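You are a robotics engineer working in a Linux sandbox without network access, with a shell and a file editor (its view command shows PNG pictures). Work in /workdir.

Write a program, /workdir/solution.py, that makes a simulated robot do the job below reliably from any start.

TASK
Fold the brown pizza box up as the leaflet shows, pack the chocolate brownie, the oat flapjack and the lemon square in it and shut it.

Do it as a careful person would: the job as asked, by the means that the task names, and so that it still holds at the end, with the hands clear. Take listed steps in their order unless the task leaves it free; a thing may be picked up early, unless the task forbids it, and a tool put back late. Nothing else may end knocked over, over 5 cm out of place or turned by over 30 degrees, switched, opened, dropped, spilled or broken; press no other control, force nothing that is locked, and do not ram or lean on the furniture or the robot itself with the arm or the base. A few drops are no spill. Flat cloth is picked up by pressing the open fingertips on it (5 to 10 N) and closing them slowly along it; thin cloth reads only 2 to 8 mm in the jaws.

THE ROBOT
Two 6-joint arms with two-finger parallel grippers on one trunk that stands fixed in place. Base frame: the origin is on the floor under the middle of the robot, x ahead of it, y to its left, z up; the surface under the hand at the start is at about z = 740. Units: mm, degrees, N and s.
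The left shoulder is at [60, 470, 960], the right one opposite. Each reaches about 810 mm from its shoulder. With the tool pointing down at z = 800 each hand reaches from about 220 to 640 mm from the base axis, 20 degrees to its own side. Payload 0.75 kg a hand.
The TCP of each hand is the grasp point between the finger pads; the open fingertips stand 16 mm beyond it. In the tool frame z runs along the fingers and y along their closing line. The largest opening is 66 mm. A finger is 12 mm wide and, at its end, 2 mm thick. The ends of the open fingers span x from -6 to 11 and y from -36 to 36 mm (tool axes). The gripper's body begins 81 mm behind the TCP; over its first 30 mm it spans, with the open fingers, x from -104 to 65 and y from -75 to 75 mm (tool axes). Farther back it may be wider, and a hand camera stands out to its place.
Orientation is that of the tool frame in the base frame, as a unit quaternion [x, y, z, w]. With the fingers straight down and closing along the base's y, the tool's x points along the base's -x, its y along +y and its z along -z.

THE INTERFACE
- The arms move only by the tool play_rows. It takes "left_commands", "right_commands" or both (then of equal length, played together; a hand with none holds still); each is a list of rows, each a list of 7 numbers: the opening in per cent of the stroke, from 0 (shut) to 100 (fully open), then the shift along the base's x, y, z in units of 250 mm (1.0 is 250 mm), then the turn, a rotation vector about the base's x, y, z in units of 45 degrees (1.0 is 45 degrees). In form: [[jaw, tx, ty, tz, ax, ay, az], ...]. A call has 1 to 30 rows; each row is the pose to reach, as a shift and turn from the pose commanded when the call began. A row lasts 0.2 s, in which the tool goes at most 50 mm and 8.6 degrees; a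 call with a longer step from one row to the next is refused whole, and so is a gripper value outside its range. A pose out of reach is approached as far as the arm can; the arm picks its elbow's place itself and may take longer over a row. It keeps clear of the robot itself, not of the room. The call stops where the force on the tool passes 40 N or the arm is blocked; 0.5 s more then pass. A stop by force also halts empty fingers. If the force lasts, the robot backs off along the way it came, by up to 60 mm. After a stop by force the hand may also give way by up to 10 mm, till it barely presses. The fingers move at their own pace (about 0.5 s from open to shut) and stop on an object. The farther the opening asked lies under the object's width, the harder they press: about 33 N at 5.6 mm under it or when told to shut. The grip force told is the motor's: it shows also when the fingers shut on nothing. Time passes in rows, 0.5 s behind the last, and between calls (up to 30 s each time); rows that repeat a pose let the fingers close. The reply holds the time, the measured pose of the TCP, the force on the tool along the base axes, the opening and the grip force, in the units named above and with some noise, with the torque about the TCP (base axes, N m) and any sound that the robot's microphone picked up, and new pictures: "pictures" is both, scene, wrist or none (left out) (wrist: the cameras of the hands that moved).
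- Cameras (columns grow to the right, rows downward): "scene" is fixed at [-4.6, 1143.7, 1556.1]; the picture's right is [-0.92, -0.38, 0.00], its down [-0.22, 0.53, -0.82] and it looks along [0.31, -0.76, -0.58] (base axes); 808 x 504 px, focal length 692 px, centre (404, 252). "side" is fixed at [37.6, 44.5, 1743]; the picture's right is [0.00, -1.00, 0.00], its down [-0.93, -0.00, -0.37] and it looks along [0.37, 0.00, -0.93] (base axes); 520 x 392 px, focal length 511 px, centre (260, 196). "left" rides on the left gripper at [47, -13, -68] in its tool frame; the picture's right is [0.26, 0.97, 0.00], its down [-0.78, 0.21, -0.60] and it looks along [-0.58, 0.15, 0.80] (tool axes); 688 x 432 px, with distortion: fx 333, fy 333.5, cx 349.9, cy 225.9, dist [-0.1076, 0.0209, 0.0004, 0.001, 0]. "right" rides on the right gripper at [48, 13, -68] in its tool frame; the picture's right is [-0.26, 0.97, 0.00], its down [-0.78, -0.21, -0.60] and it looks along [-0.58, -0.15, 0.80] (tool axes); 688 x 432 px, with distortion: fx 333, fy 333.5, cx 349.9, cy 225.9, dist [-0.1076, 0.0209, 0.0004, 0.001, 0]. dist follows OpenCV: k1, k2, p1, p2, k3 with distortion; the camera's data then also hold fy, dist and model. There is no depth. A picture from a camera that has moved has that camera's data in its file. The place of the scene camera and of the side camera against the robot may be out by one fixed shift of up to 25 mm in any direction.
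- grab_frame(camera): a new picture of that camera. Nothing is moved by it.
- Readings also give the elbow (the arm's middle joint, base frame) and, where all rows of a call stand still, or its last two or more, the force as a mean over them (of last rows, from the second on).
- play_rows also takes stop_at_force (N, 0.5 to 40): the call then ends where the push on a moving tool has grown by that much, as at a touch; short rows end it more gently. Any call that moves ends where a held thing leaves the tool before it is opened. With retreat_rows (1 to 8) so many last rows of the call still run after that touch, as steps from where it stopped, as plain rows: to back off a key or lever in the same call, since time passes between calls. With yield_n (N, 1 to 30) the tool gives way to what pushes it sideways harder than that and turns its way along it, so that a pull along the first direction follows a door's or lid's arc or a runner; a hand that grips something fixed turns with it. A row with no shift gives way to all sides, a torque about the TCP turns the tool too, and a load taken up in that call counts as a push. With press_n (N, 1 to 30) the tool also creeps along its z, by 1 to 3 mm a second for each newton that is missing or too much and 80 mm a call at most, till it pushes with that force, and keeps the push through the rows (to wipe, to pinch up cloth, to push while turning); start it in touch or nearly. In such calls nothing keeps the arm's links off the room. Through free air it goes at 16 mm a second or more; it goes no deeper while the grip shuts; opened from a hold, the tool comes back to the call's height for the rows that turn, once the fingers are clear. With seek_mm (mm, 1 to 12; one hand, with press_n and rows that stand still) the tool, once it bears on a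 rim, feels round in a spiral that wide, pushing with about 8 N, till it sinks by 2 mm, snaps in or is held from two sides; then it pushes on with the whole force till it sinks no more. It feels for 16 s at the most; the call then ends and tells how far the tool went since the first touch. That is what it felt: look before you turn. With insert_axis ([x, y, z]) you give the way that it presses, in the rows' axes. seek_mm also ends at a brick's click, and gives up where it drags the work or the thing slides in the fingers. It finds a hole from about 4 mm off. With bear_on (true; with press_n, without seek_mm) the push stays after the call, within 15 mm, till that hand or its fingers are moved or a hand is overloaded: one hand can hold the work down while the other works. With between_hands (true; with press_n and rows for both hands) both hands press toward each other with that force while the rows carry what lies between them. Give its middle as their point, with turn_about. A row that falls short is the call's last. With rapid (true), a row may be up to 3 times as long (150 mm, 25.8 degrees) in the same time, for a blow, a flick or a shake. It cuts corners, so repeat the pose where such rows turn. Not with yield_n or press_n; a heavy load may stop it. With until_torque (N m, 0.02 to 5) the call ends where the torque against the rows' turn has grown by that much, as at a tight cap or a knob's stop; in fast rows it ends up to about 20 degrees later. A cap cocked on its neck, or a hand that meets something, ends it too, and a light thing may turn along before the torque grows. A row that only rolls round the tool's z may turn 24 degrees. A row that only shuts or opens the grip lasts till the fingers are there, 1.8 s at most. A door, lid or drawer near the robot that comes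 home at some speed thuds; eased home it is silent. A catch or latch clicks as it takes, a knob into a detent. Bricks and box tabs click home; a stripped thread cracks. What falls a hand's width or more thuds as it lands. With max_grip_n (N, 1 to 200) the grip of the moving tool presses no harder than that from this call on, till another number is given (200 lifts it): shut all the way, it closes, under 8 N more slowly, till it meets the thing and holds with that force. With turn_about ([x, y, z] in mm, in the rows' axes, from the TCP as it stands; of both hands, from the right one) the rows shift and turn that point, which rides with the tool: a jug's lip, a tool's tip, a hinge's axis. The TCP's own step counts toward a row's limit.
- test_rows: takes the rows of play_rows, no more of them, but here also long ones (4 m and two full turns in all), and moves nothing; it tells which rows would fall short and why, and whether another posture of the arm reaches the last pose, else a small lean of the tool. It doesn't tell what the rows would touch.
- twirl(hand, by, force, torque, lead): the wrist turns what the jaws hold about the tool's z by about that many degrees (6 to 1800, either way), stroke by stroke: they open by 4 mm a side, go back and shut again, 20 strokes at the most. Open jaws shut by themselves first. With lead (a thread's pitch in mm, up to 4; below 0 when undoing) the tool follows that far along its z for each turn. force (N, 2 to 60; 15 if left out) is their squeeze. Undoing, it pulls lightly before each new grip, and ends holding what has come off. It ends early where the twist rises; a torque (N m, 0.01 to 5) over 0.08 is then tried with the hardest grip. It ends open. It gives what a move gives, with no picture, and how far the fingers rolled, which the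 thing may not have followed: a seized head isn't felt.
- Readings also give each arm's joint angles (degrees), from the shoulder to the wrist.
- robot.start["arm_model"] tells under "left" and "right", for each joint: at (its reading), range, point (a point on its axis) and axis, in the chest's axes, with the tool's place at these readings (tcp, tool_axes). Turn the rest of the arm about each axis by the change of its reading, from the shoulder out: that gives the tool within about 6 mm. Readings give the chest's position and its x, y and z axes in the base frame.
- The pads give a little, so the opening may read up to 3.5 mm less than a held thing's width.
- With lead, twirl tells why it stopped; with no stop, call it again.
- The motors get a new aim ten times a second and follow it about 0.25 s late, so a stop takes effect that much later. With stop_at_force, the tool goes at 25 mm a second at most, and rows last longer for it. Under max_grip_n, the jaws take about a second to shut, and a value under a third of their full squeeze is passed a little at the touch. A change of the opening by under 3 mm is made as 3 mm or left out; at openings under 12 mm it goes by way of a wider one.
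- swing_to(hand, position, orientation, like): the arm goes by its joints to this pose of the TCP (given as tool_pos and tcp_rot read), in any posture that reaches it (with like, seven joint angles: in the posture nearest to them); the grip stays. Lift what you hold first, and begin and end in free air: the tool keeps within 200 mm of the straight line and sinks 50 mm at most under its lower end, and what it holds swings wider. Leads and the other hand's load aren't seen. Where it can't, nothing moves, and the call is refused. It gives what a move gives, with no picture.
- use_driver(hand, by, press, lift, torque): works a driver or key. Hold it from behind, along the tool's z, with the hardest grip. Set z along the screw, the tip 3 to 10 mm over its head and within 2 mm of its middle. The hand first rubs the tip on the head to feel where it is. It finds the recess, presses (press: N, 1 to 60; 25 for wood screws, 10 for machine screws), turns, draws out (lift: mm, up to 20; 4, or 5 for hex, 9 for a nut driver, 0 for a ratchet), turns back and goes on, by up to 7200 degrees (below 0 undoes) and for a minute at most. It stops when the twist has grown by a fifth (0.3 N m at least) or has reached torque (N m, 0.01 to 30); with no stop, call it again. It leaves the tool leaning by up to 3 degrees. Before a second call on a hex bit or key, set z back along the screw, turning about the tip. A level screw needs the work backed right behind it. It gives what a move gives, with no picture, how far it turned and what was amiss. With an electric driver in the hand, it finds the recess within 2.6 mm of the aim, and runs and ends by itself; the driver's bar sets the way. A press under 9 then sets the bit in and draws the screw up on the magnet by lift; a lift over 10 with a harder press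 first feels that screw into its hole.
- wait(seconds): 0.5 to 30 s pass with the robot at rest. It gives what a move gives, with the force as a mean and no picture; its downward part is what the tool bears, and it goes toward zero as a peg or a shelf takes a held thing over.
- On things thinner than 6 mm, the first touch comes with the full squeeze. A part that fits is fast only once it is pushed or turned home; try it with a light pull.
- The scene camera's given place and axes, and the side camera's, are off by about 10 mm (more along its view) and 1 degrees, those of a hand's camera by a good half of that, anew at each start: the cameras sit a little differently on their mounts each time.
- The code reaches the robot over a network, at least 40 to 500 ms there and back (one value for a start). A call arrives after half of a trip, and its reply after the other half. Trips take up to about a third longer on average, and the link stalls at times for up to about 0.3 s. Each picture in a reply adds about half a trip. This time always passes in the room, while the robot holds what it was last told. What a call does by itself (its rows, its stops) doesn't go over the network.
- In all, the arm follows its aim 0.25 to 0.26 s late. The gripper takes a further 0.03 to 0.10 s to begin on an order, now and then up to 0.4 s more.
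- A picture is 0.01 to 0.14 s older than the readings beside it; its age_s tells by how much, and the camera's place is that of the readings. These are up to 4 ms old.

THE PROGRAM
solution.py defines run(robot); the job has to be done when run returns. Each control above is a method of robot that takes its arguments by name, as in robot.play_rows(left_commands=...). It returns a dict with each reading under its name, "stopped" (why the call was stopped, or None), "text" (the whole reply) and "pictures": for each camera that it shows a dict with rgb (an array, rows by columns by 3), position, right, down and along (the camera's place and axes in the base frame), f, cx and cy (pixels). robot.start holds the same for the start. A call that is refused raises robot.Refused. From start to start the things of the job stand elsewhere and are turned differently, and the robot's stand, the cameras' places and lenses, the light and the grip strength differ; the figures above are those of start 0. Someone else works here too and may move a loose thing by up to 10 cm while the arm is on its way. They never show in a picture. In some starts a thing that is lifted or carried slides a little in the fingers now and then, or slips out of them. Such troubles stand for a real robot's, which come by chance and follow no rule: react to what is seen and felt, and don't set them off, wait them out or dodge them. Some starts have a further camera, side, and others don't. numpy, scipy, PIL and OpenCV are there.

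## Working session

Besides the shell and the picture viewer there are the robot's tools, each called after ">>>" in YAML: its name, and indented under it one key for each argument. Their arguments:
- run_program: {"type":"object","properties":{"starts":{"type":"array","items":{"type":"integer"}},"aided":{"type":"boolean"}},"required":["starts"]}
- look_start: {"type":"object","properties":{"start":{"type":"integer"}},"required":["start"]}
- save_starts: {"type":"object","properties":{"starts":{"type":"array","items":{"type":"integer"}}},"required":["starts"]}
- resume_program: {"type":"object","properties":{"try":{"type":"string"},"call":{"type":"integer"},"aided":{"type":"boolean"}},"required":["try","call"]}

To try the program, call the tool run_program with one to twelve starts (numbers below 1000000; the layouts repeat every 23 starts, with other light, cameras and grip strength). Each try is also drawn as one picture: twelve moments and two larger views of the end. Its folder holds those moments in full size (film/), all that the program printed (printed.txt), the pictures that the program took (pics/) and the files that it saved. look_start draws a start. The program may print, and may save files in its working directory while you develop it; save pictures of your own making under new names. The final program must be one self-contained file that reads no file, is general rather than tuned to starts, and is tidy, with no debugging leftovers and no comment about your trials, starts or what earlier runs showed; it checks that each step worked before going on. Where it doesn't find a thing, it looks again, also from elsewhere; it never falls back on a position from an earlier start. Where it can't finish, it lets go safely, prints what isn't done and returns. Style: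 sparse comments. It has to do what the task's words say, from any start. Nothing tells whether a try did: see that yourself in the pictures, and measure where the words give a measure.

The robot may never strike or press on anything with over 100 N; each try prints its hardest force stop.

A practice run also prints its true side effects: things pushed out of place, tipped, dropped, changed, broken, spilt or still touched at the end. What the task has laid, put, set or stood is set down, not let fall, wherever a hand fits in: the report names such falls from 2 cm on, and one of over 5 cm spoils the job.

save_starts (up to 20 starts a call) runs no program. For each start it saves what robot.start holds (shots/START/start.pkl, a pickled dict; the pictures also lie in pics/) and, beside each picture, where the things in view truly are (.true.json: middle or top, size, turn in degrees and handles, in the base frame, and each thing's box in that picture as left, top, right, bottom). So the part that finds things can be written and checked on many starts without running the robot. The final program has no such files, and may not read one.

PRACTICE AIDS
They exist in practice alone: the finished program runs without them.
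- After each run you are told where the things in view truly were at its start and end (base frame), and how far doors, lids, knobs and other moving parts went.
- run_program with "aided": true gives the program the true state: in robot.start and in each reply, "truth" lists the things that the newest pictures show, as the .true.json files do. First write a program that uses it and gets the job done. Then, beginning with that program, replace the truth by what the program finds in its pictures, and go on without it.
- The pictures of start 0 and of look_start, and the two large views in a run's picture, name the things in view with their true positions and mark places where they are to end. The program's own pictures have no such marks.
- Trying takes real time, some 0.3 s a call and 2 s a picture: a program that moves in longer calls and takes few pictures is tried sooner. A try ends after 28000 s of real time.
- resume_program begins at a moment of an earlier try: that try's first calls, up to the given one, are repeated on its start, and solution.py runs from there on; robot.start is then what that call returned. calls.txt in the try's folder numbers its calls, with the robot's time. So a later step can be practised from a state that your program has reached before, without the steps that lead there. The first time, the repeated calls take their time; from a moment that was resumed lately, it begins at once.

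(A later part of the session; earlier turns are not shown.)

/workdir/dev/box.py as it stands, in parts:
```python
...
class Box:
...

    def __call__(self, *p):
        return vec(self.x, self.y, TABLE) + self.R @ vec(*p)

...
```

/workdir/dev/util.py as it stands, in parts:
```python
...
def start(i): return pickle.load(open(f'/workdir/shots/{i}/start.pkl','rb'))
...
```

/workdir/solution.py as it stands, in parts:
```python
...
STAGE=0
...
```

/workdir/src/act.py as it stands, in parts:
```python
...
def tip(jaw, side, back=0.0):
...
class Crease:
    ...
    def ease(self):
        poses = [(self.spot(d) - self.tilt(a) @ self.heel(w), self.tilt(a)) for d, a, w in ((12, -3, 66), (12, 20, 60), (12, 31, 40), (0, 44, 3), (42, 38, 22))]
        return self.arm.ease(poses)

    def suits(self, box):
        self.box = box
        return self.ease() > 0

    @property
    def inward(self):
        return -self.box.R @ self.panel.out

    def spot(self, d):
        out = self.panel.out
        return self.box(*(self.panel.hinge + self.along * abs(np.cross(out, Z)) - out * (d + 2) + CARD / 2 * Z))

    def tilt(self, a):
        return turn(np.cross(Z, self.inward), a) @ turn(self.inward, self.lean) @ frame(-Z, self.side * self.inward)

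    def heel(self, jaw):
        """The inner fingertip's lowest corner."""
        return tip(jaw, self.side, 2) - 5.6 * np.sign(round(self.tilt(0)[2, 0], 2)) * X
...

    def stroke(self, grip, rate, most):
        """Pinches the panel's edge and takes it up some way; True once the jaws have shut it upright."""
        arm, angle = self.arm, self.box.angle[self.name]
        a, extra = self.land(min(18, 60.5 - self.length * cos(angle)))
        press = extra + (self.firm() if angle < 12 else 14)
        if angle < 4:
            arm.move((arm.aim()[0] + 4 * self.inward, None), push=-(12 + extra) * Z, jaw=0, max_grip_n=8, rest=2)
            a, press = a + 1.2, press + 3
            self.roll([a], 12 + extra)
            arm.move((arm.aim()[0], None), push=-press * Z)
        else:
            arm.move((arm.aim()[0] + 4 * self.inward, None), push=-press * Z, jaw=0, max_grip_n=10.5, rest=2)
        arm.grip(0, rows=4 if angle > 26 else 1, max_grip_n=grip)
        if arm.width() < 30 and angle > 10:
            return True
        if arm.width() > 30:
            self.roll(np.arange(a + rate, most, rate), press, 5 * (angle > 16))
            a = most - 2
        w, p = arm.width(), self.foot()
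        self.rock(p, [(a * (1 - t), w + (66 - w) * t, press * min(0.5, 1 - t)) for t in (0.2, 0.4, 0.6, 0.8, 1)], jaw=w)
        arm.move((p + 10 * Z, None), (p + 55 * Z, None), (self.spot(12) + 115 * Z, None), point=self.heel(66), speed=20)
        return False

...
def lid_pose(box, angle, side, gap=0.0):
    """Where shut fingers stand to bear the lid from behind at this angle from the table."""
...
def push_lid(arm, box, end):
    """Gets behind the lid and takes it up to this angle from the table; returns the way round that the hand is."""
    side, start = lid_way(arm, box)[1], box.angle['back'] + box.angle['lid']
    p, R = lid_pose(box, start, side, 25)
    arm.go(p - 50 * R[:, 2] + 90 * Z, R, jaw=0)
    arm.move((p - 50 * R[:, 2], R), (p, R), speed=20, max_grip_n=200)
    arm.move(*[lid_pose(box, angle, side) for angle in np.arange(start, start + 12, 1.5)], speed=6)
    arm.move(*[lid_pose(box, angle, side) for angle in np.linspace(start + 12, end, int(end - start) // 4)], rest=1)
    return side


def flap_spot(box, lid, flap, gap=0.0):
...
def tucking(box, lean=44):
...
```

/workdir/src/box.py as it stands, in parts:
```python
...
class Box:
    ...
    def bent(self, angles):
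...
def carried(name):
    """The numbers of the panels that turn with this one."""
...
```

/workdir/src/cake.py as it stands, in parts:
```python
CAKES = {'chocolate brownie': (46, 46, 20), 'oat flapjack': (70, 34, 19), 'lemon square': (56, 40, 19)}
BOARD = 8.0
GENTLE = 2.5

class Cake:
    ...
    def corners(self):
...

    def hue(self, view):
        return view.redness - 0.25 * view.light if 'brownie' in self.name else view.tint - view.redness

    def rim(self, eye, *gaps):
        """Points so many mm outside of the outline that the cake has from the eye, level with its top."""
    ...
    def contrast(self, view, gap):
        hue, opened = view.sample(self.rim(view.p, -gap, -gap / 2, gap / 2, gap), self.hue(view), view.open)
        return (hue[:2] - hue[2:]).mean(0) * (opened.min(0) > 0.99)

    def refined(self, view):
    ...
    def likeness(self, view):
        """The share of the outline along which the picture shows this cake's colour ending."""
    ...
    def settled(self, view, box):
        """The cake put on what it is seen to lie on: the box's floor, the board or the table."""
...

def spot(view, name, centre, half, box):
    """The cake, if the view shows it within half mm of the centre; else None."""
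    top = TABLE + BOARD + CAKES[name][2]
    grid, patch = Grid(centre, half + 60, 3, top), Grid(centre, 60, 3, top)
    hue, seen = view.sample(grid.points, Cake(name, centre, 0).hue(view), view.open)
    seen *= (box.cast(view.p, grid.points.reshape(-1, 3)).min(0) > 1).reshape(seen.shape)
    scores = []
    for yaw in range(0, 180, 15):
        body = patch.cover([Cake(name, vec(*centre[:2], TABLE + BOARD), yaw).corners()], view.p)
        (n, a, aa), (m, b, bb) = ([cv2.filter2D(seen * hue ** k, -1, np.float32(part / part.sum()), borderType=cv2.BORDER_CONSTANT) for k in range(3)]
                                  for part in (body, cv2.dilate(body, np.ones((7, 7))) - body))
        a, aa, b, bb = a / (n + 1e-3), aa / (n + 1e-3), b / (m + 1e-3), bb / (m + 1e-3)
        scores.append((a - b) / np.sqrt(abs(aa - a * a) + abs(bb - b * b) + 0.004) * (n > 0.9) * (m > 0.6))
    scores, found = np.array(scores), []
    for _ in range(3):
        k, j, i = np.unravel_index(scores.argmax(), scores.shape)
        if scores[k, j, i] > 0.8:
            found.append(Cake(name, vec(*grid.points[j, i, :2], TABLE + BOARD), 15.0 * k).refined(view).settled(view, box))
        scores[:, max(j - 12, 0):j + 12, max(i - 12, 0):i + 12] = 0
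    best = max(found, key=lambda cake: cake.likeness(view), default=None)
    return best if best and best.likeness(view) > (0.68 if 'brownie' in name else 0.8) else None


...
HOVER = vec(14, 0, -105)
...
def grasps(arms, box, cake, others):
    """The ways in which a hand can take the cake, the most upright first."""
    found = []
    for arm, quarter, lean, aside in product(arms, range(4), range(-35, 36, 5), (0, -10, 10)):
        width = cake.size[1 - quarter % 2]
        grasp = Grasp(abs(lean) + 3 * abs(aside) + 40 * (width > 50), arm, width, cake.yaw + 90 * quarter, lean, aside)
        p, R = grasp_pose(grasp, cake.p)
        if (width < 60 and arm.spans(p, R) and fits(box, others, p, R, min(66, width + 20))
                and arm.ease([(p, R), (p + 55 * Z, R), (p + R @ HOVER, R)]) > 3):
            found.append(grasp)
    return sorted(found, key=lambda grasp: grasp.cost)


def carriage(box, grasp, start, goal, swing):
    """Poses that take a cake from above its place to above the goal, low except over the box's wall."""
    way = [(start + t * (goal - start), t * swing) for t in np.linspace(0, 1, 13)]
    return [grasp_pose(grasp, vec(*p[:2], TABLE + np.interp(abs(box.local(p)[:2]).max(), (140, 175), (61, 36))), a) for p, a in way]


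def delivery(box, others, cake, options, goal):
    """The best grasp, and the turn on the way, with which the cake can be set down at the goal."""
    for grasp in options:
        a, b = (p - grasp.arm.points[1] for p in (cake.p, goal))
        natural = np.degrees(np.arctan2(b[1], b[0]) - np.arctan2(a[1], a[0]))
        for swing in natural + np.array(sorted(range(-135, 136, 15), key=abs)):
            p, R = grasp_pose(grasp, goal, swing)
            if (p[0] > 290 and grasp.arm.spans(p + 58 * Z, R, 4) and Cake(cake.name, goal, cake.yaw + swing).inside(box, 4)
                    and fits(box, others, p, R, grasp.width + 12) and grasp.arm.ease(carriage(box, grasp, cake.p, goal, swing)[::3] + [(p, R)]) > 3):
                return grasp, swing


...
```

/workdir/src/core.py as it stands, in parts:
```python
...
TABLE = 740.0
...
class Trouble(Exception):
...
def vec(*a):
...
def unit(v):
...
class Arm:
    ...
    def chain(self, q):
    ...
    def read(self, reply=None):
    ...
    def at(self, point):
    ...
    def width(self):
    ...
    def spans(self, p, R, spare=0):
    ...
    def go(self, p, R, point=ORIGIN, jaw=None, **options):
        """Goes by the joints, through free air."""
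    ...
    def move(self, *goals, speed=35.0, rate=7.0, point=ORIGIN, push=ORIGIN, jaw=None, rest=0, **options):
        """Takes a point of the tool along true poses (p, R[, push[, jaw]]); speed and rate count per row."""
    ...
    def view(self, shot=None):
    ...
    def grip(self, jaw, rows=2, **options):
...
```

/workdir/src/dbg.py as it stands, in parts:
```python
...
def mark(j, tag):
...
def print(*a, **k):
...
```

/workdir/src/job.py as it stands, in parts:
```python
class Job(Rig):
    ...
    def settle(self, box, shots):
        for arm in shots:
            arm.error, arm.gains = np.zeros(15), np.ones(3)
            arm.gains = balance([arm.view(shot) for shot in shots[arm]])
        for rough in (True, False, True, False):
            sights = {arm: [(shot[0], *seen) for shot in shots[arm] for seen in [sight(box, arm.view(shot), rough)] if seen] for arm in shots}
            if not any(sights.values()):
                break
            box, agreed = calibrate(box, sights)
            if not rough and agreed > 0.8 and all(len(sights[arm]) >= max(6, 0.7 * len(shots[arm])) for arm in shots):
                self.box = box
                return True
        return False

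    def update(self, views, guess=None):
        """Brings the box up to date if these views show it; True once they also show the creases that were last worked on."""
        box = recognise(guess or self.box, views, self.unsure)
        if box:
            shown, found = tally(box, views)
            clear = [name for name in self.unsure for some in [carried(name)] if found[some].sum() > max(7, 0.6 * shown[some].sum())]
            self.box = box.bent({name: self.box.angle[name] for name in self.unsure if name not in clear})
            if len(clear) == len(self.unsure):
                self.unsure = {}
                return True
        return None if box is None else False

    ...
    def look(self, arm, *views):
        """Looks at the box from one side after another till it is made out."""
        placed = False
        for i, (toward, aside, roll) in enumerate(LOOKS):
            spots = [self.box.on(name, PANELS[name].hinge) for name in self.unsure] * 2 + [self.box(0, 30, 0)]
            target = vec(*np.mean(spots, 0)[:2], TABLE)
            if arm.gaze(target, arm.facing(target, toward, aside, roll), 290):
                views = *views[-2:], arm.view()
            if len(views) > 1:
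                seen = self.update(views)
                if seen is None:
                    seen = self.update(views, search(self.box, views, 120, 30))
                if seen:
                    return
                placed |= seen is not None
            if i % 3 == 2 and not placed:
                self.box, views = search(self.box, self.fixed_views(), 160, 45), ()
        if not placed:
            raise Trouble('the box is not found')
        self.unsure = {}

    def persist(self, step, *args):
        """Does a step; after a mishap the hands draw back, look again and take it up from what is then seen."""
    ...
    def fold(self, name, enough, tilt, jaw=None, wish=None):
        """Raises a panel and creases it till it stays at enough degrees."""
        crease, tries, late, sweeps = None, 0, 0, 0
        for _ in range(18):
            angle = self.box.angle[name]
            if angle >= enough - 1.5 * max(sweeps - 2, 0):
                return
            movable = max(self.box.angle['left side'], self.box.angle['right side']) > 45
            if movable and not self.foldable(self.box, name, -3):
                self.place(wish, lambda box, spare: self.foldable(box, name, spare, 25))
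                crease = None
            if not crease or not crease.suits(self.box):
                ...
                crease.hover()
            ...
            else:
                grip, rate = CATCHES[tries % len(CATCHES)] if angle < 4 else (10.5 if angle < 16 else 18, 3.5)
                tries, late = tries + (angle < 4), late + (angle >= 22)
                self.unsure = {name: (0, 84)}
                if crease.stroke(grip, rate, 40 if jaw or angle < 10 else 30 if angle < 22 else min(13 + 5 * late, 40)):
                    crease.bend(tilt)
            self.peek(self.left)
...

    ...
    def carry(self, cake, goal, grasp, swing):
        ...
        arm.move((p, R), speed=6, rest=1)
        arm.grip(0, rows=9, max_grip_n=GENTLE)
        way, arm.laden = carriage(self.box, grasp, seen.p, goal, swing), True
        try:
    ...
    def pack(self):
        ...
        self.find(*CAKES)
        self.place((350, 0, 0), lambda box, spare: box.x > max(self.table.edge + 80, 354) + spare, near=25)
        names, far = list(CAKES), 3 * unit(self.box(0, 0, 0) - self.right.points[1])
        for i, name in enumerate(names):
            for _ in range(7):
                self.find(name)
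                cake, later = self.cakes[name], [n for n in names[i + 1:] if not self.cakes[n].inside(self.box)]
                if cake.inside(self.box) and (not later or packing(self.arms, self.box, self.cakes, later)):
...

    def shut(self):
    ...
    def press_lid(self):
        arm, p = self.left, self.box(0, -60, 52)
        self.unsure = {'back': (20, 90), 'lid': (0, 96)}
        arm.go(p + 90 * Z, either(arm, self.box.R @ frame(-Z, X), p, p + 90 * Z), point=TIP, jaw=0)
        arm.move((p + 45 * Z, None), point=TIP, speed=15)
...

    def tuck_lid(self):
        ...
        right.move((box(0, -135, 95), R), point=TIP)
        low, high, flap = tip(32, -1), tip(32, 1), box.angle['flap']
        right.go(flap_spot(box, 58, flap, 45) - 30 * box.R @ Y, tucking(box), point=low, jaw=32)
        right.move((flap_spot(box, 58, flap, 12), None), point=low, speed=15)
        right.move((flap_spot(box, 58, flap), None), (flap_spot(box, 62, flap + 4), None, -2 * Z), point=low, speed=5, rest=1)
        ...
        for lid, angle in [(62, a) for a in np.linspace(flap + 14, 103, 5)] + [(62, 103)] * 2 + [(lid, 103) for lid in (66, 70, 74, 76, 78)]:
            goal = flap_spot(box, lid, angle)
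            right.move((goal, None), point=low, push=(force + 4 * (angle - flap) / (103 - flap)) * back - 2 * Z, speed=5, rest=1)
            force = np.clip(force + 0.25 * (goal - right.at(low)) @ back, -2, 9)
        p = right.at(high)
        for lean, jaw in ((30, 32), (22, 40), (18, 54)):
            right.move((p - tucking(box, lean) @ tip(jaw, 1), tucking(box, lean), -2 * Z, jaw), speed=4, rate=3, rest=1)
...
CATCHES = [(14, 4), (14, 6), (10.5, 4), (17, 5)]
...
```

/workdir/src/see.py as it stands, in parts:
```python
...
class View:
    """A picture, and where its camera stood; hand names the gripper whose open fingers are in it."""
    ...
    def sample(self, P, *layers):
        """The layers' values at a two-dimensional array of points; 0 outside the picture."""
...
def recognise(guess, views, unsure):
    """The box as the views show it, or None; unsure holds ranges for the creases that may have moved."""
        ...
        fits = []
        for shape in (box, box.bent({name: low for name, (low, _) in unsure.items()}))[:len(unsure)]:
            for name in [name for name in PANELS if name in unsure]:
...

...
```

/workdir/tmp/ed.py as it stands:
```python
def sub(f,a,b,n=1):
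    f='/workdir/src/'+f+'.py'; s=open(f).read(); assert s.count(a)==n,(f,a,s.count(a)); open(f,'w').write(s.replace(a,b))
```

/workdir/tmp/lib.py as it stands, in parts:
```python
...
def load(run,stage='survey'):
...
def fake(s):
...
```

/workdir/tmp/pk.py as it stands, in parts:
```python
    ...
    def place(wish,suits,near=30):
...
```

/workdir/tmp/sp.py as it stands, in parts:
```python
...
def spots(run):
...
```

View /workdir/tmp/m.png

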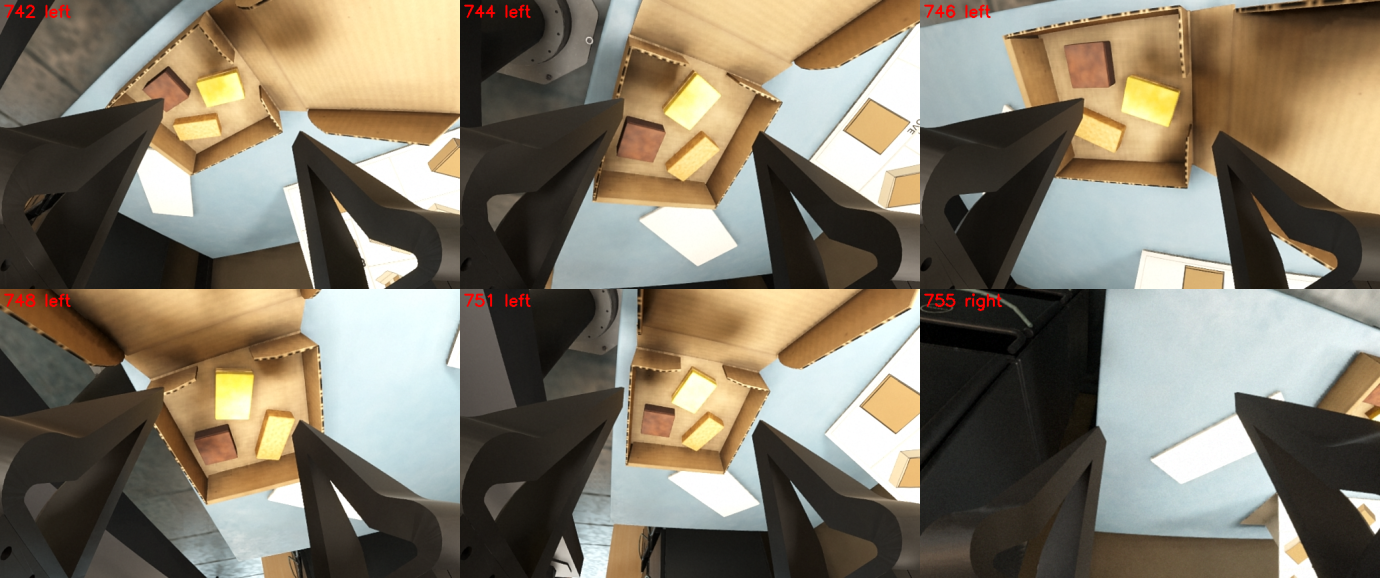

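```bash
cd /workdir && cat > tmp/mkspots.py <<'E'
exec(open('/workdir/tmp/lib.py').read())
out=pickle.load(open('/workdir/tmp/spots.pkl','rb')) if os.path.exists('/workdir/tmp/spots.pkl') else {}
for run in sys.argv[1:]:
    f=f'/workdir/runs/{run}/log.pkl'
    if run in out or not os.path.exists(f): continue
    L=pickle.load(open(f,'rb')); S=[]; last=None
    sf=f'/workdir/runs/{run}/state_back_wall.pkl'; gains={a['name']:a.get('gains',np.ones(3)) for a in pickle.load(open(sf,'rb'))['arms']} if os.path.exists(sf) else {}
    for r in L:
        if r.get('pictures') and set(r['pictures'])&{'left','right'}: last=r
        if 'spot' in r and last and r['spot']['truth']:
            h=list(last['pictures'])[0]; S.append(dict(r['spot'],hand=h,pic=last['pictures'][h],gains=gains.get(h,np.ones(3))))
    out[run]=S[:45]
pickle.dump(out,open('/workdir/tmp/spots.pkl','wb')); print({k:len(v) for k,v in out.items() if v})
E
python3 tmp/mkspots.py $(ls runs | grep -E '^(0[89][0-9]|10[01])_')
cat > tmp/bench.py <<'E'
exec(open('/workdir/tmp/lib.py').read())
from multiprocessing import Pool
D=pickle.load(open('/workdir/tmp/spots.pkl','rb'))
J=[(k,i) for k in D for i,s in enumerate(D[k]) if 'brownie' not in s['name']]
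def green_blue(v):
    if not hasattr(v,'gb'): v.gb=np.exp(v.light)*(1-np.exp(v.redness-v.tint))/np.percentile(np.exp(v.light),80)
    return v.gb
H={'old':lambda v:v.tint-v.redness,'l25':lambda v:v.tint-v.redness+.25*v.light,'lin':lambda v:1.5*green_blue(v),'l50':lambda v:v.tint-v.redness+.5*v.light}
def one(a):
    s=D[a[0]][a[1]]; v=View(dict(s['pic'],rgb=cv2.imdecode(s['pic']['rgb'],1)),*s['view'],s['gains'],s['hand']); box=Box(*s['box']); t=s['truth']; out=[]
    for k in sys.argv[1:]:
        if k!='cur': Cake.hue=lambda self,view:H[k](view)
        c=spot(v,s['name'],s['centre'],s['half'],box)
        out.append(None if c is None else (np.linalg.norm(c.p[:2]-t['centre'][:2]),abs((c.yaw-t['yaw']+90)%180-90),c.likeness(v),c.p[2]+c.size[2]/2-t['centre'][2],*(c.p[:2]-t['centre'][:2])))
    return out
if __name__=='__main__':
    R=Pool(2).map(one,J,8); pickle.dump((J,R),open('/workdir/tmp/bench.pkl','wb'))
    for i,k in enumerate(sys.argv[1:]):
        A=np.array([r[i] for r in R if r[i]]); ok=(A[:,0]<14)
        print(k,len(J),'found',ok.sum(),'wrong',(~ok).sum(),'yaw',np.percentile(A[ok,1],[50,90,99]),'like',np.percentile(A[ok,2],[2,10,50]),'zbad',(abs(A[ok,3])>3).sum(),'shift',np.percentile([np.hypot(r[i][4]-r[0][4],r[i][5]-r[0][5]) for r in R if r[i] and r[0]],[50,90,99]))
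    for a,r in zip(J,R):
        if len({x is None for x in r})>1 or any(x and x[0]>14 for x in r): s=D[a[0]][a[1]]; print(a[0][-10:],s['n'],s['name'][:3],s['half'],*[f'{x[0]:.0f}/{x[2]:.2f}' if x else '-' for x in r],end=' | ')
E
time python3 tmp/bench.py old l25 l50 lin
```

```text
{'100_start24': 22, '100_start31': 25, '100_start35': 22, '100_start36': 22, '100_start43': 22, '100_start45': 45, '101_start25': 45, '101_start26': 21, '101_start28': 18, '101_start29': 23, '101_start30': 32, '101_start43': 22, '101_start45': 22}
old 234 found 172 wrong 0 yaw [0.33 0.94 2.07] like [0.9 1.  1. ] zbad 0 shift [0. 0. 0.]
l25 234 found 172 wrong 2 yaw [0.38 0.9  1.62] like [0.9 1.  1. ] zbad 0 shift [0.27 0.59 1.43]
l50 234 found 163 wrong 5 yaw [0.38 1.11 3.44] like [0.86 0.98 1.  ] zbad 0 shift [ 0.57  1.66 31.75]
lin 234 found 139 wrong 2 yaw [0.29 0.82 3.34] like [0.83 0.94 1.  ] zbad 0 shift [  0.42   0.92 172.47]
00_start24 680 oat 12 4/1.00 3/1.00 3/1.00 - | 00_start24 698 oat 170 7/1.00 7/1.00 8/0.94 283/0.81 | 00_start24 700 oat 12 6/1.00 6/1.00 6/0.94 - | 00_start24 727 lem 170 7/1.00 7/1.00 8/1.00 - | 00_start24 729 lem 12 7/1.00 8/1.00 8/1.00 - | 00_start31 725 oat 170 2/1.00 2/0.98 2/0.83 - | 00_start31 727 oat 12 3/1.00 3/1.00 3/0.92 - | 00_start31 749 oat 170 2/1.00 2/1.00 2/0.90 - | 00_start31 751 oat 12 2/1.00 2/1.00 2/0.92 - | 00_start35 680 oat 170 - 82/0.94 83/0.94 - | 00_start35 680 lem 170 8/1.00 8/1.00 - 8/1.00 | 00_start35 755 oat 170 6/1.00 6/1.00 6/1.00 - | 00_start35 784 lem 170 7/1.00 7/1.00 7/1.00 - | 00_start36 662 lem 170 13/1.00 13/1.00 15/1.00 12/1.00 | 00_start36 669 oat 170 13/1.00 13/1.00 14/1.00 13/1.00 | 00_start36 739 oat 12 10/1.00 10/1.00 10/1.00 - | 00_start36 766 lem 170 9/0.98 9/1.00 10/1.00 - | 00_start43 716 oat 170 3/1.00 2/1.00 80/0.94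 2/1.00 | 00_start43 740 oat 170 4/1.00 4/1.00 4/1.00 - | 00_start43 742 oat 12 4/1.00 3/1.00 3/1.00 - | 00_start43 769 lem 170 4/1.00 - - - | 00_start45 661 oat 170 - - - 12/0.82 | 00_start45 797 oat 170 - 76/0.81 - - | 01_start25 742 lem 170 4/0.92 4/0.94 4/0.96 - | 01_start25 746 lem 12 - 5/0.81 4/0.92 4/1.00 | 01_start25 804 oat 170 4/0.92 4/1.00 4/1.00 - | 01_start26 723 oat 12 3/1.00 3/1.00 2/1.00 - | 01_start26 741 oat 170 2/0.96 3/1.00 3/1.00 - | 01_start26 743 oat 12 2/0.98 3/1.00 3/1.00 - | 01_start26 772 lem 12 2/1.00 2/1.00 2/1.00 - | 01_start28 784 oat 170 7/0.90 7/0.88 - - | 01_start28 786 oat 12 7/0.98 7/0.96 7/0.85 - | 01_start29 705 oat 170 4/1.00 5/1.00 5/1.00 291/0.83 | 01_start29 707 oat 12 4/1.00 4/1.00 4/1.00 - | 01_start29 735 lem 170 5/0.90 5/1.00 5/1.00 - | 01_start29 737 lem 12 4/0.94 4/1.00 6/0.81 - | 01_start30 750 oat 170 4/1.00 3/1.00 - 3/1.00 | 01_start30 774 oat 170 3/1.00 3/1.00 3/1.00 - | 01_start30 776 oat 12 3/1.00 3/1.00 2/1.00 - | 01_start30 807 lem 170 3/1.00 3/1.00 4/1.00 - | 01_start30 809 lem 12 2/1.00 3/1.00 3/1.00 - | 01_start43 739 oat 170 3/1.00 3/1.00 80/0.94 3/1.00 | 01_start45 756 oat 170 6/1.00 6/1.00 - - | 01_start45 758 oat 12 7/1.00 7/1.00 - - | 01_start45 788 lem 170 5/1.00 6/1.00 6/1.00 - | 
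real	7m18.316s
user	14m3.371s
sys	0m3.714s
```

```bash
cd /workdir && cat > tmp/sp3.py <<'E'
exec(open('/workdir/tmp/lib.py').read())
D=pickle.load(open('/workdir/tmp/spots.pkl','rb'))
for s in D['101_start25']:
    if 'lemon' not in s['name'] or not 740<s['n']<753 and s['n'] not in(718,720): continue
    v=View(dict(s['pic'],rgb=cv2.imdecode(s['pic']['rgb'],1)),*s['view'],s['gains'],s['hand']); box=Box(*s['box']); t=s['truth']
    c=Cake(s['name'],vec(t['centre'][0]+2,t['centre'][1]-3,t['centre'][2]-9.5),t['yaw']).refined(v)
    rgb,h=v.sample(c.rim(v.p,-12,-3,3,8),v.rgb,c.hue(v)); red,tint=map(np.median,v.sample(c.rim(v.p,-9),v.redness,v.tint))
    print(s['n'],s['gains'],np.median(rgb,1).round().tolist(),np.median(h,1),round(c.likeness(v),2),round(red,2),round(tint,2)); print('   ',(c.contrast(v,3)*100).astype(int))
E
python3 tmp/sp3.py
```

```text
718 [1.03 1.   0.97] [[254.0, 253.0, 141.0], [252.0, 233.0, 119.0], [252.0, 242.0, 223.0], [253.0, 252.0, 238.0]] [0.68 0.68 0.14 0.14] 1.0 0.03 0.75
    [32 33 33 33 29 28 29 29 30 31 32 28 41 44 47 47 40 38 41 38 40 38 40 36 46 50 46 48 50 46 44 44 47 46 46 48 52 46 38 37 34 33 35 34 30 33 35 38]
720 [1.03 1.   0.97] [[254.0, 244.0, 137.0], [254.0, 242.0, 139.0], [245.0, 236.0, 220.0], [252.0, 245.0, 231.0]] [0.67 0.65 0.13 0.15] 1.0 0.07 0.7
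    [47 38 38 41 43 42 39 36 38 39 37 34 43 44 47 49 44 42 43 43 42 43 47 55 52 52 55 58 57 54 53 53 53 56 60 52 73 60 47 45 44 41 42 48 50 48 47 44]
742 [1.02 1.   1.03] [[255.0, 253.0, 138.0], [252.0, 239.0, 124.0], [214.0, 174.0, 120.0], [230.0, 193.0, 137.0]] [0.61 0.57 0.32 0.3 ] 0.92 0.03 0.67
    [21 20 20 23 29 28 28 28 29 31 51 32 32 29 23 21 18 17 18 19 18 21 19 22 36 35 34 36 36 30 23 19 18 20 18 18 24 19 13 15 13 10 10 12  5  2  1  3]
744 [1.02 1.   1.03] [[255.0, 254.0, 189.0], [241.0, 212.0, 156.0], [223.0, 187.0, 132.0], [228.0, 193.0, 139.0]] [0.33 0.31 0.3  0.29] 0.46 0.02 0.37
    [ 6  6  4  1  3  6  8 10 10 13 21 40 40 38 37 42 45 51 47 37 36 39 32 21  6  4  1 -3 -6 -9 -8 -4 -2 -3  1  0  0  1  1  1  1  2  0  0  0  0  0  0]
746 [1.02 1.   1.03] [[255.0, 239.0, 106.0], [250.0, 231.0, 103.0], [168.0, 132.0, 86.0], [182.0, 144.0, 95.0]] [0.82 0.85 0.36 0.35] 0.77 0.08 0.88
    [35 37 38 39 44 48 51 52 54 50 47 43 54 43 46 49 53 51 42 43 42 46 40 37 46 46 45 39 26 19 14 11 13 12  8 12  9  6  3  3  5  6  7  9 10 11 13 14]
748 [1.02 1.   1.03] [[255.0, 254.0, 172.0], [247.0, 223.0, 124.0], [175.0, 133.0, 87.0], [175.0, 131.0, 81.0]] [0.45 0.51 0.35 0.37] 0.58 0.02 0.52
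    [ 47  44  44  43  39  40  46  45  43  45  45  45  51  42  39  37  29  29  30  19  13  13  13  12   2   2   1   0  -1   1   1   2   1  -1  -1  -1  -3  -2  -5 -12 -11 -11  -6  -2   9  19  28  43]
751 [1.02 1.   1.03] [[255.0, 255.0, 228.0], [233.0, 208.0, 123.0], [221.0, 180.0, 123.0], [235.0, 198.0, 142.0]] [0.17 0.48 0.33 0.29] 0.5 0.02 0.2
    [24 23 20 20 21 28 27 26 29 28 33 39 52 42 40 45 45 42 42 37 34 35 37 35  1  0  3  1  1  0  0  1  0  0  1  1  4  3  0 -2 -4 -6 -1 -4 -4 -3 -5 -5]
```

```bash
cd /workdir && sed -i "s/if 'brownie' not in s\['name'\]/if os.environ.get('C','lemon') in s['name']/; s/^H={.*/H={'old':lambda v:v.tint-v.redness,'k1':lambda v:v.tint-2*v.redness,'k15':lambda v:v.tint-2.5*v.redness,'k2':lambda v:v.tint-3*v.redness,'k1l':lambda v:v.tint-2*v.redness+.15*v.light}/" tmp/bench.py && time python3 tmp/bench.py old k1 k15 k1l
```

```text
old 114 found 83 wrong 0 yaw [0.37 1.14 2.11] like [0.93 1.   1.  ] zbad 0 shift [0. 0. 0.]
k1 114 found 86 wrong 0 yaw [0.33 0.93 2.06] like [0.98 1.   1.  ] zbad 0 shift [0.3  0.49 0.85]
k15 114 found 81 wrong 0 yaw [0.41 1.12 1.93] like [0.89 1.   1.  ] zbad 0 shift [0.53 0.96 1.9 ]
k1l 114 found 85 wrong 0 yaw [0.41 1.15 3.14] like [0.93 1.   1.  ] zbad 0 shift [0.51 0.91 1.48]
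00_start24 709 lem 12 5/1.00 6/1.00 - 5/1.00 | 00_start31 650 lem 170 2/1.00 2/1.00 - 2/1.00 | 00_start35 760 lem 170 8/1.00 8/1.00 - 8/1.00 | 00_start43 769 lem 170 4/1.00 4/1.00 3/1.00 - | 01_start25 724 lem 12 5/1.00 - - 5/1.00 | 01_start25 744 lem 12 - 4/1.00 4/1.00 4/1.00 | 01_start25 746 lem 12 - 5/0.92 4/1.00 4/1.00 | 01_start25 748 lem 12 - - 3/1.00 - | 01_start25 771 lem 170 - 4/1.00 4/1.00 4/1.00 | 01_start25 795 lem 170 - 4/0.96 5/0.88 5/0.85 | 01_start25 804 lem 170 - 4/1.00 4/1.00 - | 01_start26 668 lem 170 3/1.00 3/1.00 - 4/1.00 | 01_start29 737 lem 12 4/0.94 4/1.00 - - | 01_start30 705 lem 170 3/1.00 3/0.99 - 4/0.96 | 01_start30 788 lem 12 1/0.96 - - 1/0.85 | 
real	3m10.854s
user	6m7.599s
sys	0m1.414s
```

```bash
cd /workdir && python3 - <<'E'
exec(open('/workdir/tmp/ed.py').read())
sub('cake','''BOARD = 8.0
''','''# Weights of tint, redness and light that bring each cake out; glare on the lemon's icing calls for a second set.
HUES = {'chocolate brownie': [(0, 1, -0.25)], 'oat flapjack': [(1, -1, 0)], 'lemon square': [(1, -1, 0), (1, -2.3, 0)]}
BOARD = 8.0
''')
sub('cake','''    def hue(self, view):
        return view.redness - 0.25 * view.light if 'brownie' in self.name else view.tint - view.redness

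''','')
sub('cake','self.hue(view), view.open)','view.hue, view.open)')
sub('cake','''def spot(view, name, centre, half, box):
    """The cake, if the view shows it within half mm of the centre; else None."""
    top''','''def candidates(view, name, centre, half, box):
    top''')
sub('cake','Cake(name, centre, 0).hue(view), view.open','view.hue, view.open')
sub('cake','''    scores, found = np.array(scores), []
''','''    scores = np.array(scores)
''')
sub('cake','''            found.append(Cake(name, vec(*grid.points[j, i, :2], TABLE + BOARD), 15.0 * k).refined(view).settled(view, box))
''','''            yield Cake(name, vec(*grid.points[j, i, :2], TABLE + BOARD), 15.0 * k).refined(view).settled(view, box)
''')
sub('cake','''    best = max(found, key=lambda cake: cake.likeness(view), default=None)
    return best if best and best.likeness(view) > (0.68 if 'brownie' in name else 0.8) else None
''','''

def spot(view, name, centre, half, box):
    """The cake, if the view shows it within half mm of the centre; else None."""
    for a, b, c in HUES[name]:
        view.hue = a * view.tint + b * view.redness + c * view.light
        best = max(candidates(view, name, centre, half, box), key=lambda cake: cake.likeness(view), default=None)
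        if best and best.likeness(view) > (0.68 if 'brownie' in name else 0.8):
            return best
''')
# carrying
sub('cake','(140, 175), (61, 36))','(140, 175), (69, 45))')
sub('cake','''low except over the box's wall."""''','''low except over the box's wall; a cake may slide down in the jaws."""''')
sub('cake','grasp.arm.spans(p + 58 * Z, R, 4)','grasp.arm.spans(p + 66 * Z, R, 4)')
sub('cake','(p + 55 * Z, R), (p + R @ HOVER','(p + 61 * Z, R), (p + R @ HOVER')
sub('job','arm.grip(0, rows=9, max_grip_n=GENTLE)','arm.grip(0, rows=14, max_grip_n=GENTLE)')
sub('job','''        self.place((350, 0, 0), lambda box, spare: box.x > max(self.table.edge + 80, 354) + spare, near=25)
        names, far = list(CAKES), 3 * unit(self.box(0, 0, 0) - self.right.points[1])
        for i, name in enumerate(names):
            for _ in range(7):
''','''        names, far = list(CAKES), 3 * unit(self.box(0, 0, 0) - self.right.points[1])
        for i, name in enumerate(names):
            for attempt in range(7):
                self.place((350, 0, 0), lambda box, spare: box.x > max(self.table.edge + 80, 354) + spare, near=50 if i or attempt else 25)
''')
# tucking
sub('job','''        low, high, flap = tip(32, -1), tip(32, 1), box.angle['flap']
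        right.go(flap_spot(box, 58, flap, 45) - 30 * box.R @ Y, tucking(box), point=low, jaw=32)
''','''        low, flap = tip(40, -1), box.angle['flap']
        right.go(flap_spot(box, 58, flap, 45) - 30 * box.R @ Y, tucking(box), point=low, jaw=40)
''')
sub('job','''            goal = flap_spot(box, lid, angle)
            right.move((goal, None), point=low, push=(force + 4 * (angle - flap) / (103 - flap)) * back - 2 * Z, speed=5, rest=1)
            force = np.clip(force + 0.25 * (goal - right.at(low)) @ back, -2, 9)
        p = right.at(high)
''','''            goal, jaw = flap_spot(box, lid, angle), np.interp(angle, (84, 103), (40, 32))
            right.move((goal, None), point=tip(jaw, -1), push=(force + 4 * (angle - flap) / (103 - flap)) * back - 2 * Z, jaw=jaw, speed=5, rest=1)
            lag = (goal - right.at(tip(jaw, -1))) @ back
            if lag > 11:
                raise Trouble('the flap does not give')
            force = np.clip(force + 0.25 * lag, -2, 9)
        p = right.at(tip(32, 1))
''')
sub('act',"box.angle['back'] + box.angle['lid']\n    p, R = lid_pose(box, start","box.angle['back'] + min(box.angle['lid'], 5)\n    p, R = lid_pose(box, start")
E
sed -i "s/if k!='cur'.*/pass/" tmp/bench.py; C=' ' python3 tmp/bench.py cur
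python3 - <<'E'
exec(open('/workdir/tmp/lib.py').read())
for run in ['100_start24','100_start31','100_start35','100_start36','100_start43','101_start26','101_start29','101_start43','101_start45','101_start30']:
    L=pickle.load(open(f'/workdir/runs/{run}/log.pkl','rb')); j=fake(int(run.split('start')[1])%23)
    s=pickle.load(open(f'/workdir/runs/{run}/state_pack.pkl','rb')); a=Arm.__new__(Arm); vars(a).update(s['arms'][1]); out=[]
    for r in L:
        if r.get('follow')=='right' and r['who'] and r['who'][-2:]==['tuck_lid','move']:
            p,R,_,_=a.chain(r['q']); p2,R2,_,_=a.chain(r['read']); out.append(int(round((p+R@tip(32,-1)-p2-R2@tip(32,-1))[1])))
    print(run,out[4:17])
E
```

```text
cur 341 found 276 wrong 0 yaw [ 0.39 89.35 89.85] like [0.89 1.   1.  ] zbad 2 shift [0. 0. 0.]
100_start24 [2, 4, 6, -3, -8, -7, -4, -2, -1, 0, 0, 1, 2]
100_start31 [3, 6, -3, -3, -2, -3, -1, -3, -2, -1, 0, 0, 3]
100_start35 [2, 1, 0, 1, 0, 0, -1, -2, -2, -2, 0, 0, 1]
100_start36 [0, 1, 0, 0, -1, -2, -2, 0, -1, 0, 0, 2, 5]
100_start43 [2, 2, 1, -1, -2, -3, -3, -1, 0, 1, 1, 1, 1]
101_start26 [2, 2, 1, 0, -1, -1, -2, -2, -1, 0, 0, 0, 1]
101_start29 [1, 2, 1, -3, -2, -3, -3, 0, 0, 1, 1, 1, 1]
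101_start43 [1, 1, 1, -1, -1, -1, -1, -1, -1, -1, 0, 0, 1]
101_start45 [3, 2, 2, 1, -2, -2, -2, -2, -1, -1, 0, 0, 2]
101_start30 [3, 4, 6, 9, 11, 10, 8, 9, 17, 20, 21, 9, 3]
```

```bash
cd /workdir && sed -i 's/if lag > 11:/if lag > 8:/' src/job.py && cat > tmp/up.py <<'E'
exec(open('/workdir/tmp/lib.py').read())
def updates(run,a=0,b=9999):
    L=pickle.load(open(f'/workdir/runs/{run}/log.pkl','rb')); pics=[]
    sf=sorted(glob.glob(f'/workdir/runs/{run}/state_*.pkl'))[0]; gains={x['name']:x.get('gains',np.ones(3)) for x in pickle.load(open(sf,'rb'))['arms']}
    for r in L:
        if r.get('pictures') and set(r['pictures'])&{'left','right'} and 'who' in r: pics.append(r['pictures'])
        if 'update' in r and a<=r['update']['n']<=b:
            u=r['update']; V=[]
            for P,(p,R) in zip(pics[-len(u['views']):],u['views']):
                h=list(P)[0]; V.append(View(dict(P[h],rgb=cv2.imdecode(P[h]['rgb'],1)),p,R,gains[h],h))
            yield u,V
E
cat > tmp/u30.py <<'E'
exec(open('/workdir/tmp/up.py').read())
last=None
for u,V in updates('101_start30',864,885):
    if u['n']==last: continue
    last=u['n']; T=Box(*u['truth']); t=time.time(); print(u['n'],len(V),'truth',*[round(T.angle[n]) for n in('back','lid','flap')],end=' | ')
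    for g,un in (({'back':88,'lid':90,'flap':90},{'back':(20,90),'lid':(0,96),'flap':(45,96)}),({'back':39,'lid':1,'flap':50},{'back':(20,90),'lid':(0,96)}),({'back':45,'lid':40,'flap':50},{'back':(20,90),'lid':(0,96)})):
        b=recognise(Box(*u['before']).bent(g),V,un); print(b and [round(b.angle[n]) for n in('back','lid','flap')],end=' ')
    print(f'{time.time()-t:.0f}s')
E
python3 tmp/u30.py; python3 tmp/pic.py 101_start30 866 868 870 874
```

```text
868 2 truth 51 52 44 | None None None 1s
870 3 truth 51 52 44 | None None [51, 52, 49] 20s
876 2 truth 51 52 44 | None None None 5s
878 3 truth 50 57 44 | None None None 7s
884 2 truth 44 62 44 | None None None 10s
edge 214.0
```

View /workdir/tmp/m.png

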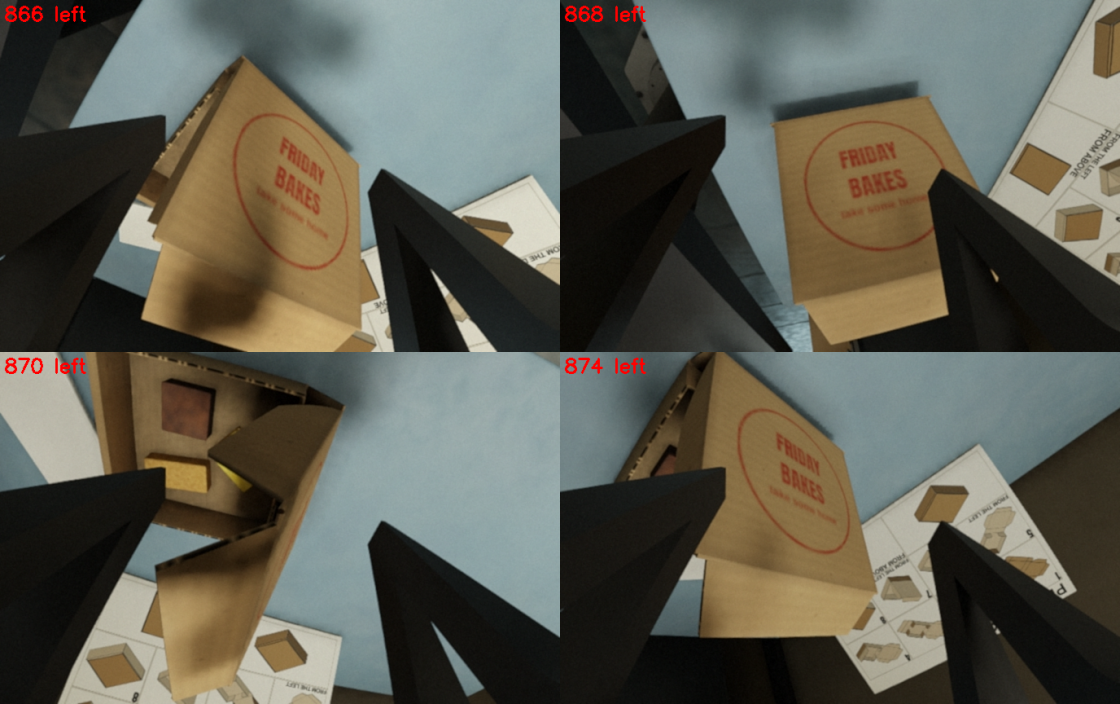

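```bash
cd /workdir && python3 - <<'E'
exec(open('/workdir/tmp/ed.py').read())
sub('see','''        for shape in (box, box.bent({name: low for name, (low, _) in unsure.items()}))[:len(unsure)]:''',
'''        for shape in (box, *(box.bent({name: pick(span) for name, span in unsure.items()}) for pick in (min, np.mean)))[:len(unsure)]:''')
sub('job','''        placed = False
        for i, (toward''','''        placed = False
        top = np.concatenate(self.box.bent({name: np.mean(span) for name, span in self.unsure.items()}).corners())[:, 2].max()
        for i, (toward''')
sub('job','''aside, roll), 290):''','''aside, roll), max(290, top - TABLE + 125)):''')
sub('job','''        self.unsure = {'back': (20, 90), 'lid': (0, 96)}
''','''        self.unsure = dict(AJAR)
''',2)
sub('job','''SIDES = ''','''AJAR = {'back': (20, 90), 'lid': (0, 96), 'flap': (30, 96)}
SIDES = ''')
sub('act','''    def stroke(self, grip, rate, most):
        """Pinches the panel's edge and takes it up some way; True once the jaws have shut it upright."""
        arm, angle = self.arm, self.box.angle[self.name]
''','''    def stroke(self, angle, grip, rate, most):
        """Pinches the panel's edge and takes it up some way; tells whether it is 'upright' in the jaws, was 'raised' or has 'slipped'."""
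        arm = self.arm
''')
sub('act','''            return True
        if arm.width() > 30:''','''            return 'upright'
        if arm.width() > 30:''')
sub('act','''point=self.heel(66), speed=20)
        return False''','''point=self.heel(66), speed=20)
        return 'raised' if w > 30 else 'slipped\'''')
sub('job','crease, tries, late, sweeps = None, 0, 0, 0','crease, outcome, tries, late, sweeps = None, None, 0, 0, 0')
sub('job','''                grip, rate = CATCHES''','''                if angle < 12 and outcome != 'raised':
                    angle = 0
                grip, rate = CATCHES''')
sub('job','''                if crease.stroke(grip, rate, 40 if jaw or angle < 10 else 30 if angle < 22 else min(13 + 5 * late, 40)):
''','''                outcome = crease.stroke(angle, grip, rate, 40 if jaw or angle < 10 else 30 if angle < 22 else min(13 + 5 * late, 40))
                if outcome == 'upright':
''')
E
grep -n "def shut" -A12 src/job.py | head -5
cat > exp/f.py <<'E'
STEPS='survey sides ears front_wall wall_top double_wall lid_edges back_wall pack shut'.split()
VERBOSE[0]=0; UNTIL=None
_flap_spot=flap_spot; FAIL=[0]
def flap_spot(box,lid,flap,gap=0.0):
    if FAIL[0] and lid==62 and 85<flap<100: FAIL[0]=0; raise Trouble('forced')
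    return _flap_spot(box,lid,flap,gap)
@guard
def run(j):
    FAIL[0]=int(j.robot.start['left_tool_pos'][0])%2
    for s in STEPS[STEPS.index(STAGE)+1 if STAGE in STEPS else 0:UNTIL]: j.persist(getattr(j,s)); mark(j,s)
E
python3 - <<'E'
import pickle
print({s:int(pickle.load(open(f'/workdir/shots/{s}/start.pkl','rb'))['left_tool_pos'][0])%2 for s in (25,27,28,30,32,33,34,37,38,39,14,15,17,19,21)})
E
for r in runs/101_*; do echo $r $(grep -E '^[0-9]+ see' $r/detail.txt | awk -v a=$(grep '== pack' $r/detail.txt | cut -d' ' -f1) '$1>a+30 && a' | cut -d' ' -f3,5- | tr '\n' ';' | cut -c1-330); done
```

```text
471:    def shut(self):
472-        for _ in range(4):
473-            angle = self.box.angle['back'] + self.box.angle['lid']
474-            if angle > 174:
475-                return
{25: 0, 27: 1, 28: 0, 30: 1, 32: 1, 33: 1, 34: 1, 37: 1, 38: 0, 39: 0, 14: 1, 15: 1, 17: 1, 19: 1, 21: 0}
runs/101_start25
runs/101_start26 True BW=88(87) LID=90(93);
runs/101_start27
runs/101_start28
runs/101_start29 True BW=89(89) LID=89(92);
runs/101_start30 None BW=88(51) LID=90(52) FL=90(44);None BW=88(51) LID=90(52) FL=90(44);None BW=88(51) LID=90(52) FL=90(44);None BW=88(51) LID=90(52) FL=90(44);None BW=88(51) LID=90(52) FL=90(44);None BW=88(51) LID=90(52) FL=90(44);None BW=88(50) LID=90(57) FL=90(44);None BW=88(50) LID=90(57) FL=90(44);None BW=88(44) LID=90(62) FL=90(44);None B
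runs/101_start43 False BW=87(88) LID=90(94) FL=90(85);True BW=87(88) LID=90(94) FL=90(85);
runs/101_start45 False BW=87(88) LID=90(93);True BW=86(88) LID=91(93);
```

```bash
cd /workdir && python3 - <<'E'
exec(open('/workdir/tmp/ed.py').read())
sub('job','''            clear = [name for name in self.unsure for some in [carried(name)] if found[some].sum() > max(7, 0.6 * shown[some].sum())]
''','''            clear = [name for name in self.unsure for some in [carried(name)]
                     if found[some].sum() > max(7, 0.6 * shown[some].sum()) or name == 'flap' and box.closure > 170]
''')
sub('job','''            angle = self.box.angle['back'] + self.box.angle['lid']
            if angle > 174:
                return
            if angle > 162:''','''            if self.box.closure > 174:
                return
            if self.box.closure > 162:''')
sub('box','''    def __call__(self, *p):''','''    @property
    def closure(self):
        """The lid's angle from the table; 180 is shut."""
        return self.angle['back'] + self.angle['lid']

    def __call__(self, *p):''')
E
cat > tmp/u31.py <<'E'
exec(open('/workdir/tmp/up.py').read())
for run,a in (('101_start26',820),('101_start29',785),('101_start43',843),('101_start45',835)):
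  for u,V in updates(run,a):
    j=Job.__new__(Job); j.box=Box(*u['before']); j.unsure=dict(AJAR); t=time.time(); r=j.update(V)
    print(run,u['n'],r,[round(j.box.angle[n]) for n in AJAR],f'{time.time()-t:.0f}s')
E
python3 tmp/u31.py; python3 tmp/pk.py 0 1 6 7 8 21 22 5; python3 mk.py f
```

```text
101_start26 828 True [88, 90, 90] 10s
101_start29 793 True [89, 91, 33] 9s
101_start43 850 False [87, 90, 36] 10s
101_start43 852 True [87, 92, 45] 14s
101_start45 842 False [87, 90, 45] 9s
101_start45 844 True [86, 91, 69] 14s
1 410,130,0 lb15/-10 410,130,0 410,130,0 rf-30/10 410,130,0 lf0/0 410,130,0 410,130,0 rs-25/0 410,130,0 x [61, 57, 42] 18s
6 390,130,10 lb20/-10 390,130,10 390,130,10 rf-25/10 390,130,10 lf0/0 390,130,10 390,130,10 rs-25/0 390,130,10 x [64, 52, 62] 14s
7 370,140,10 lb-25/0 370,140,10 370,140,10 lf15/0 370,140,10 370,140,10 ls-15/0 370,140,10 x [50, 51, 60] 11s
8 370,100,0 lb-25/-10 370,100,0 370,100,0 rf-20/0 370,100,0 370,100,0 rs-20/0 370,100,0 x [64, 50, 61] 16s
21 370,90,10 rb10/0 370,90,10 370,90,10 rf-20/0 370,90,10 370,90,10 rs-30/0 370,90,10 x [61, 62, 30] 17s
22 370,120,0 rb-20/10 370,120,0 370,120,0 rf-15/0 370,120,0 370,120,0 ls15/0 370,120,0 x [65, 49, 50] 16s
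5 400,60,0 rb-10/0 400,60,0 400,60,0 rf-15/0 400,60,0 400,60,0 rs-30/0 400,60,0 x [64, 64, 35] 9s
```

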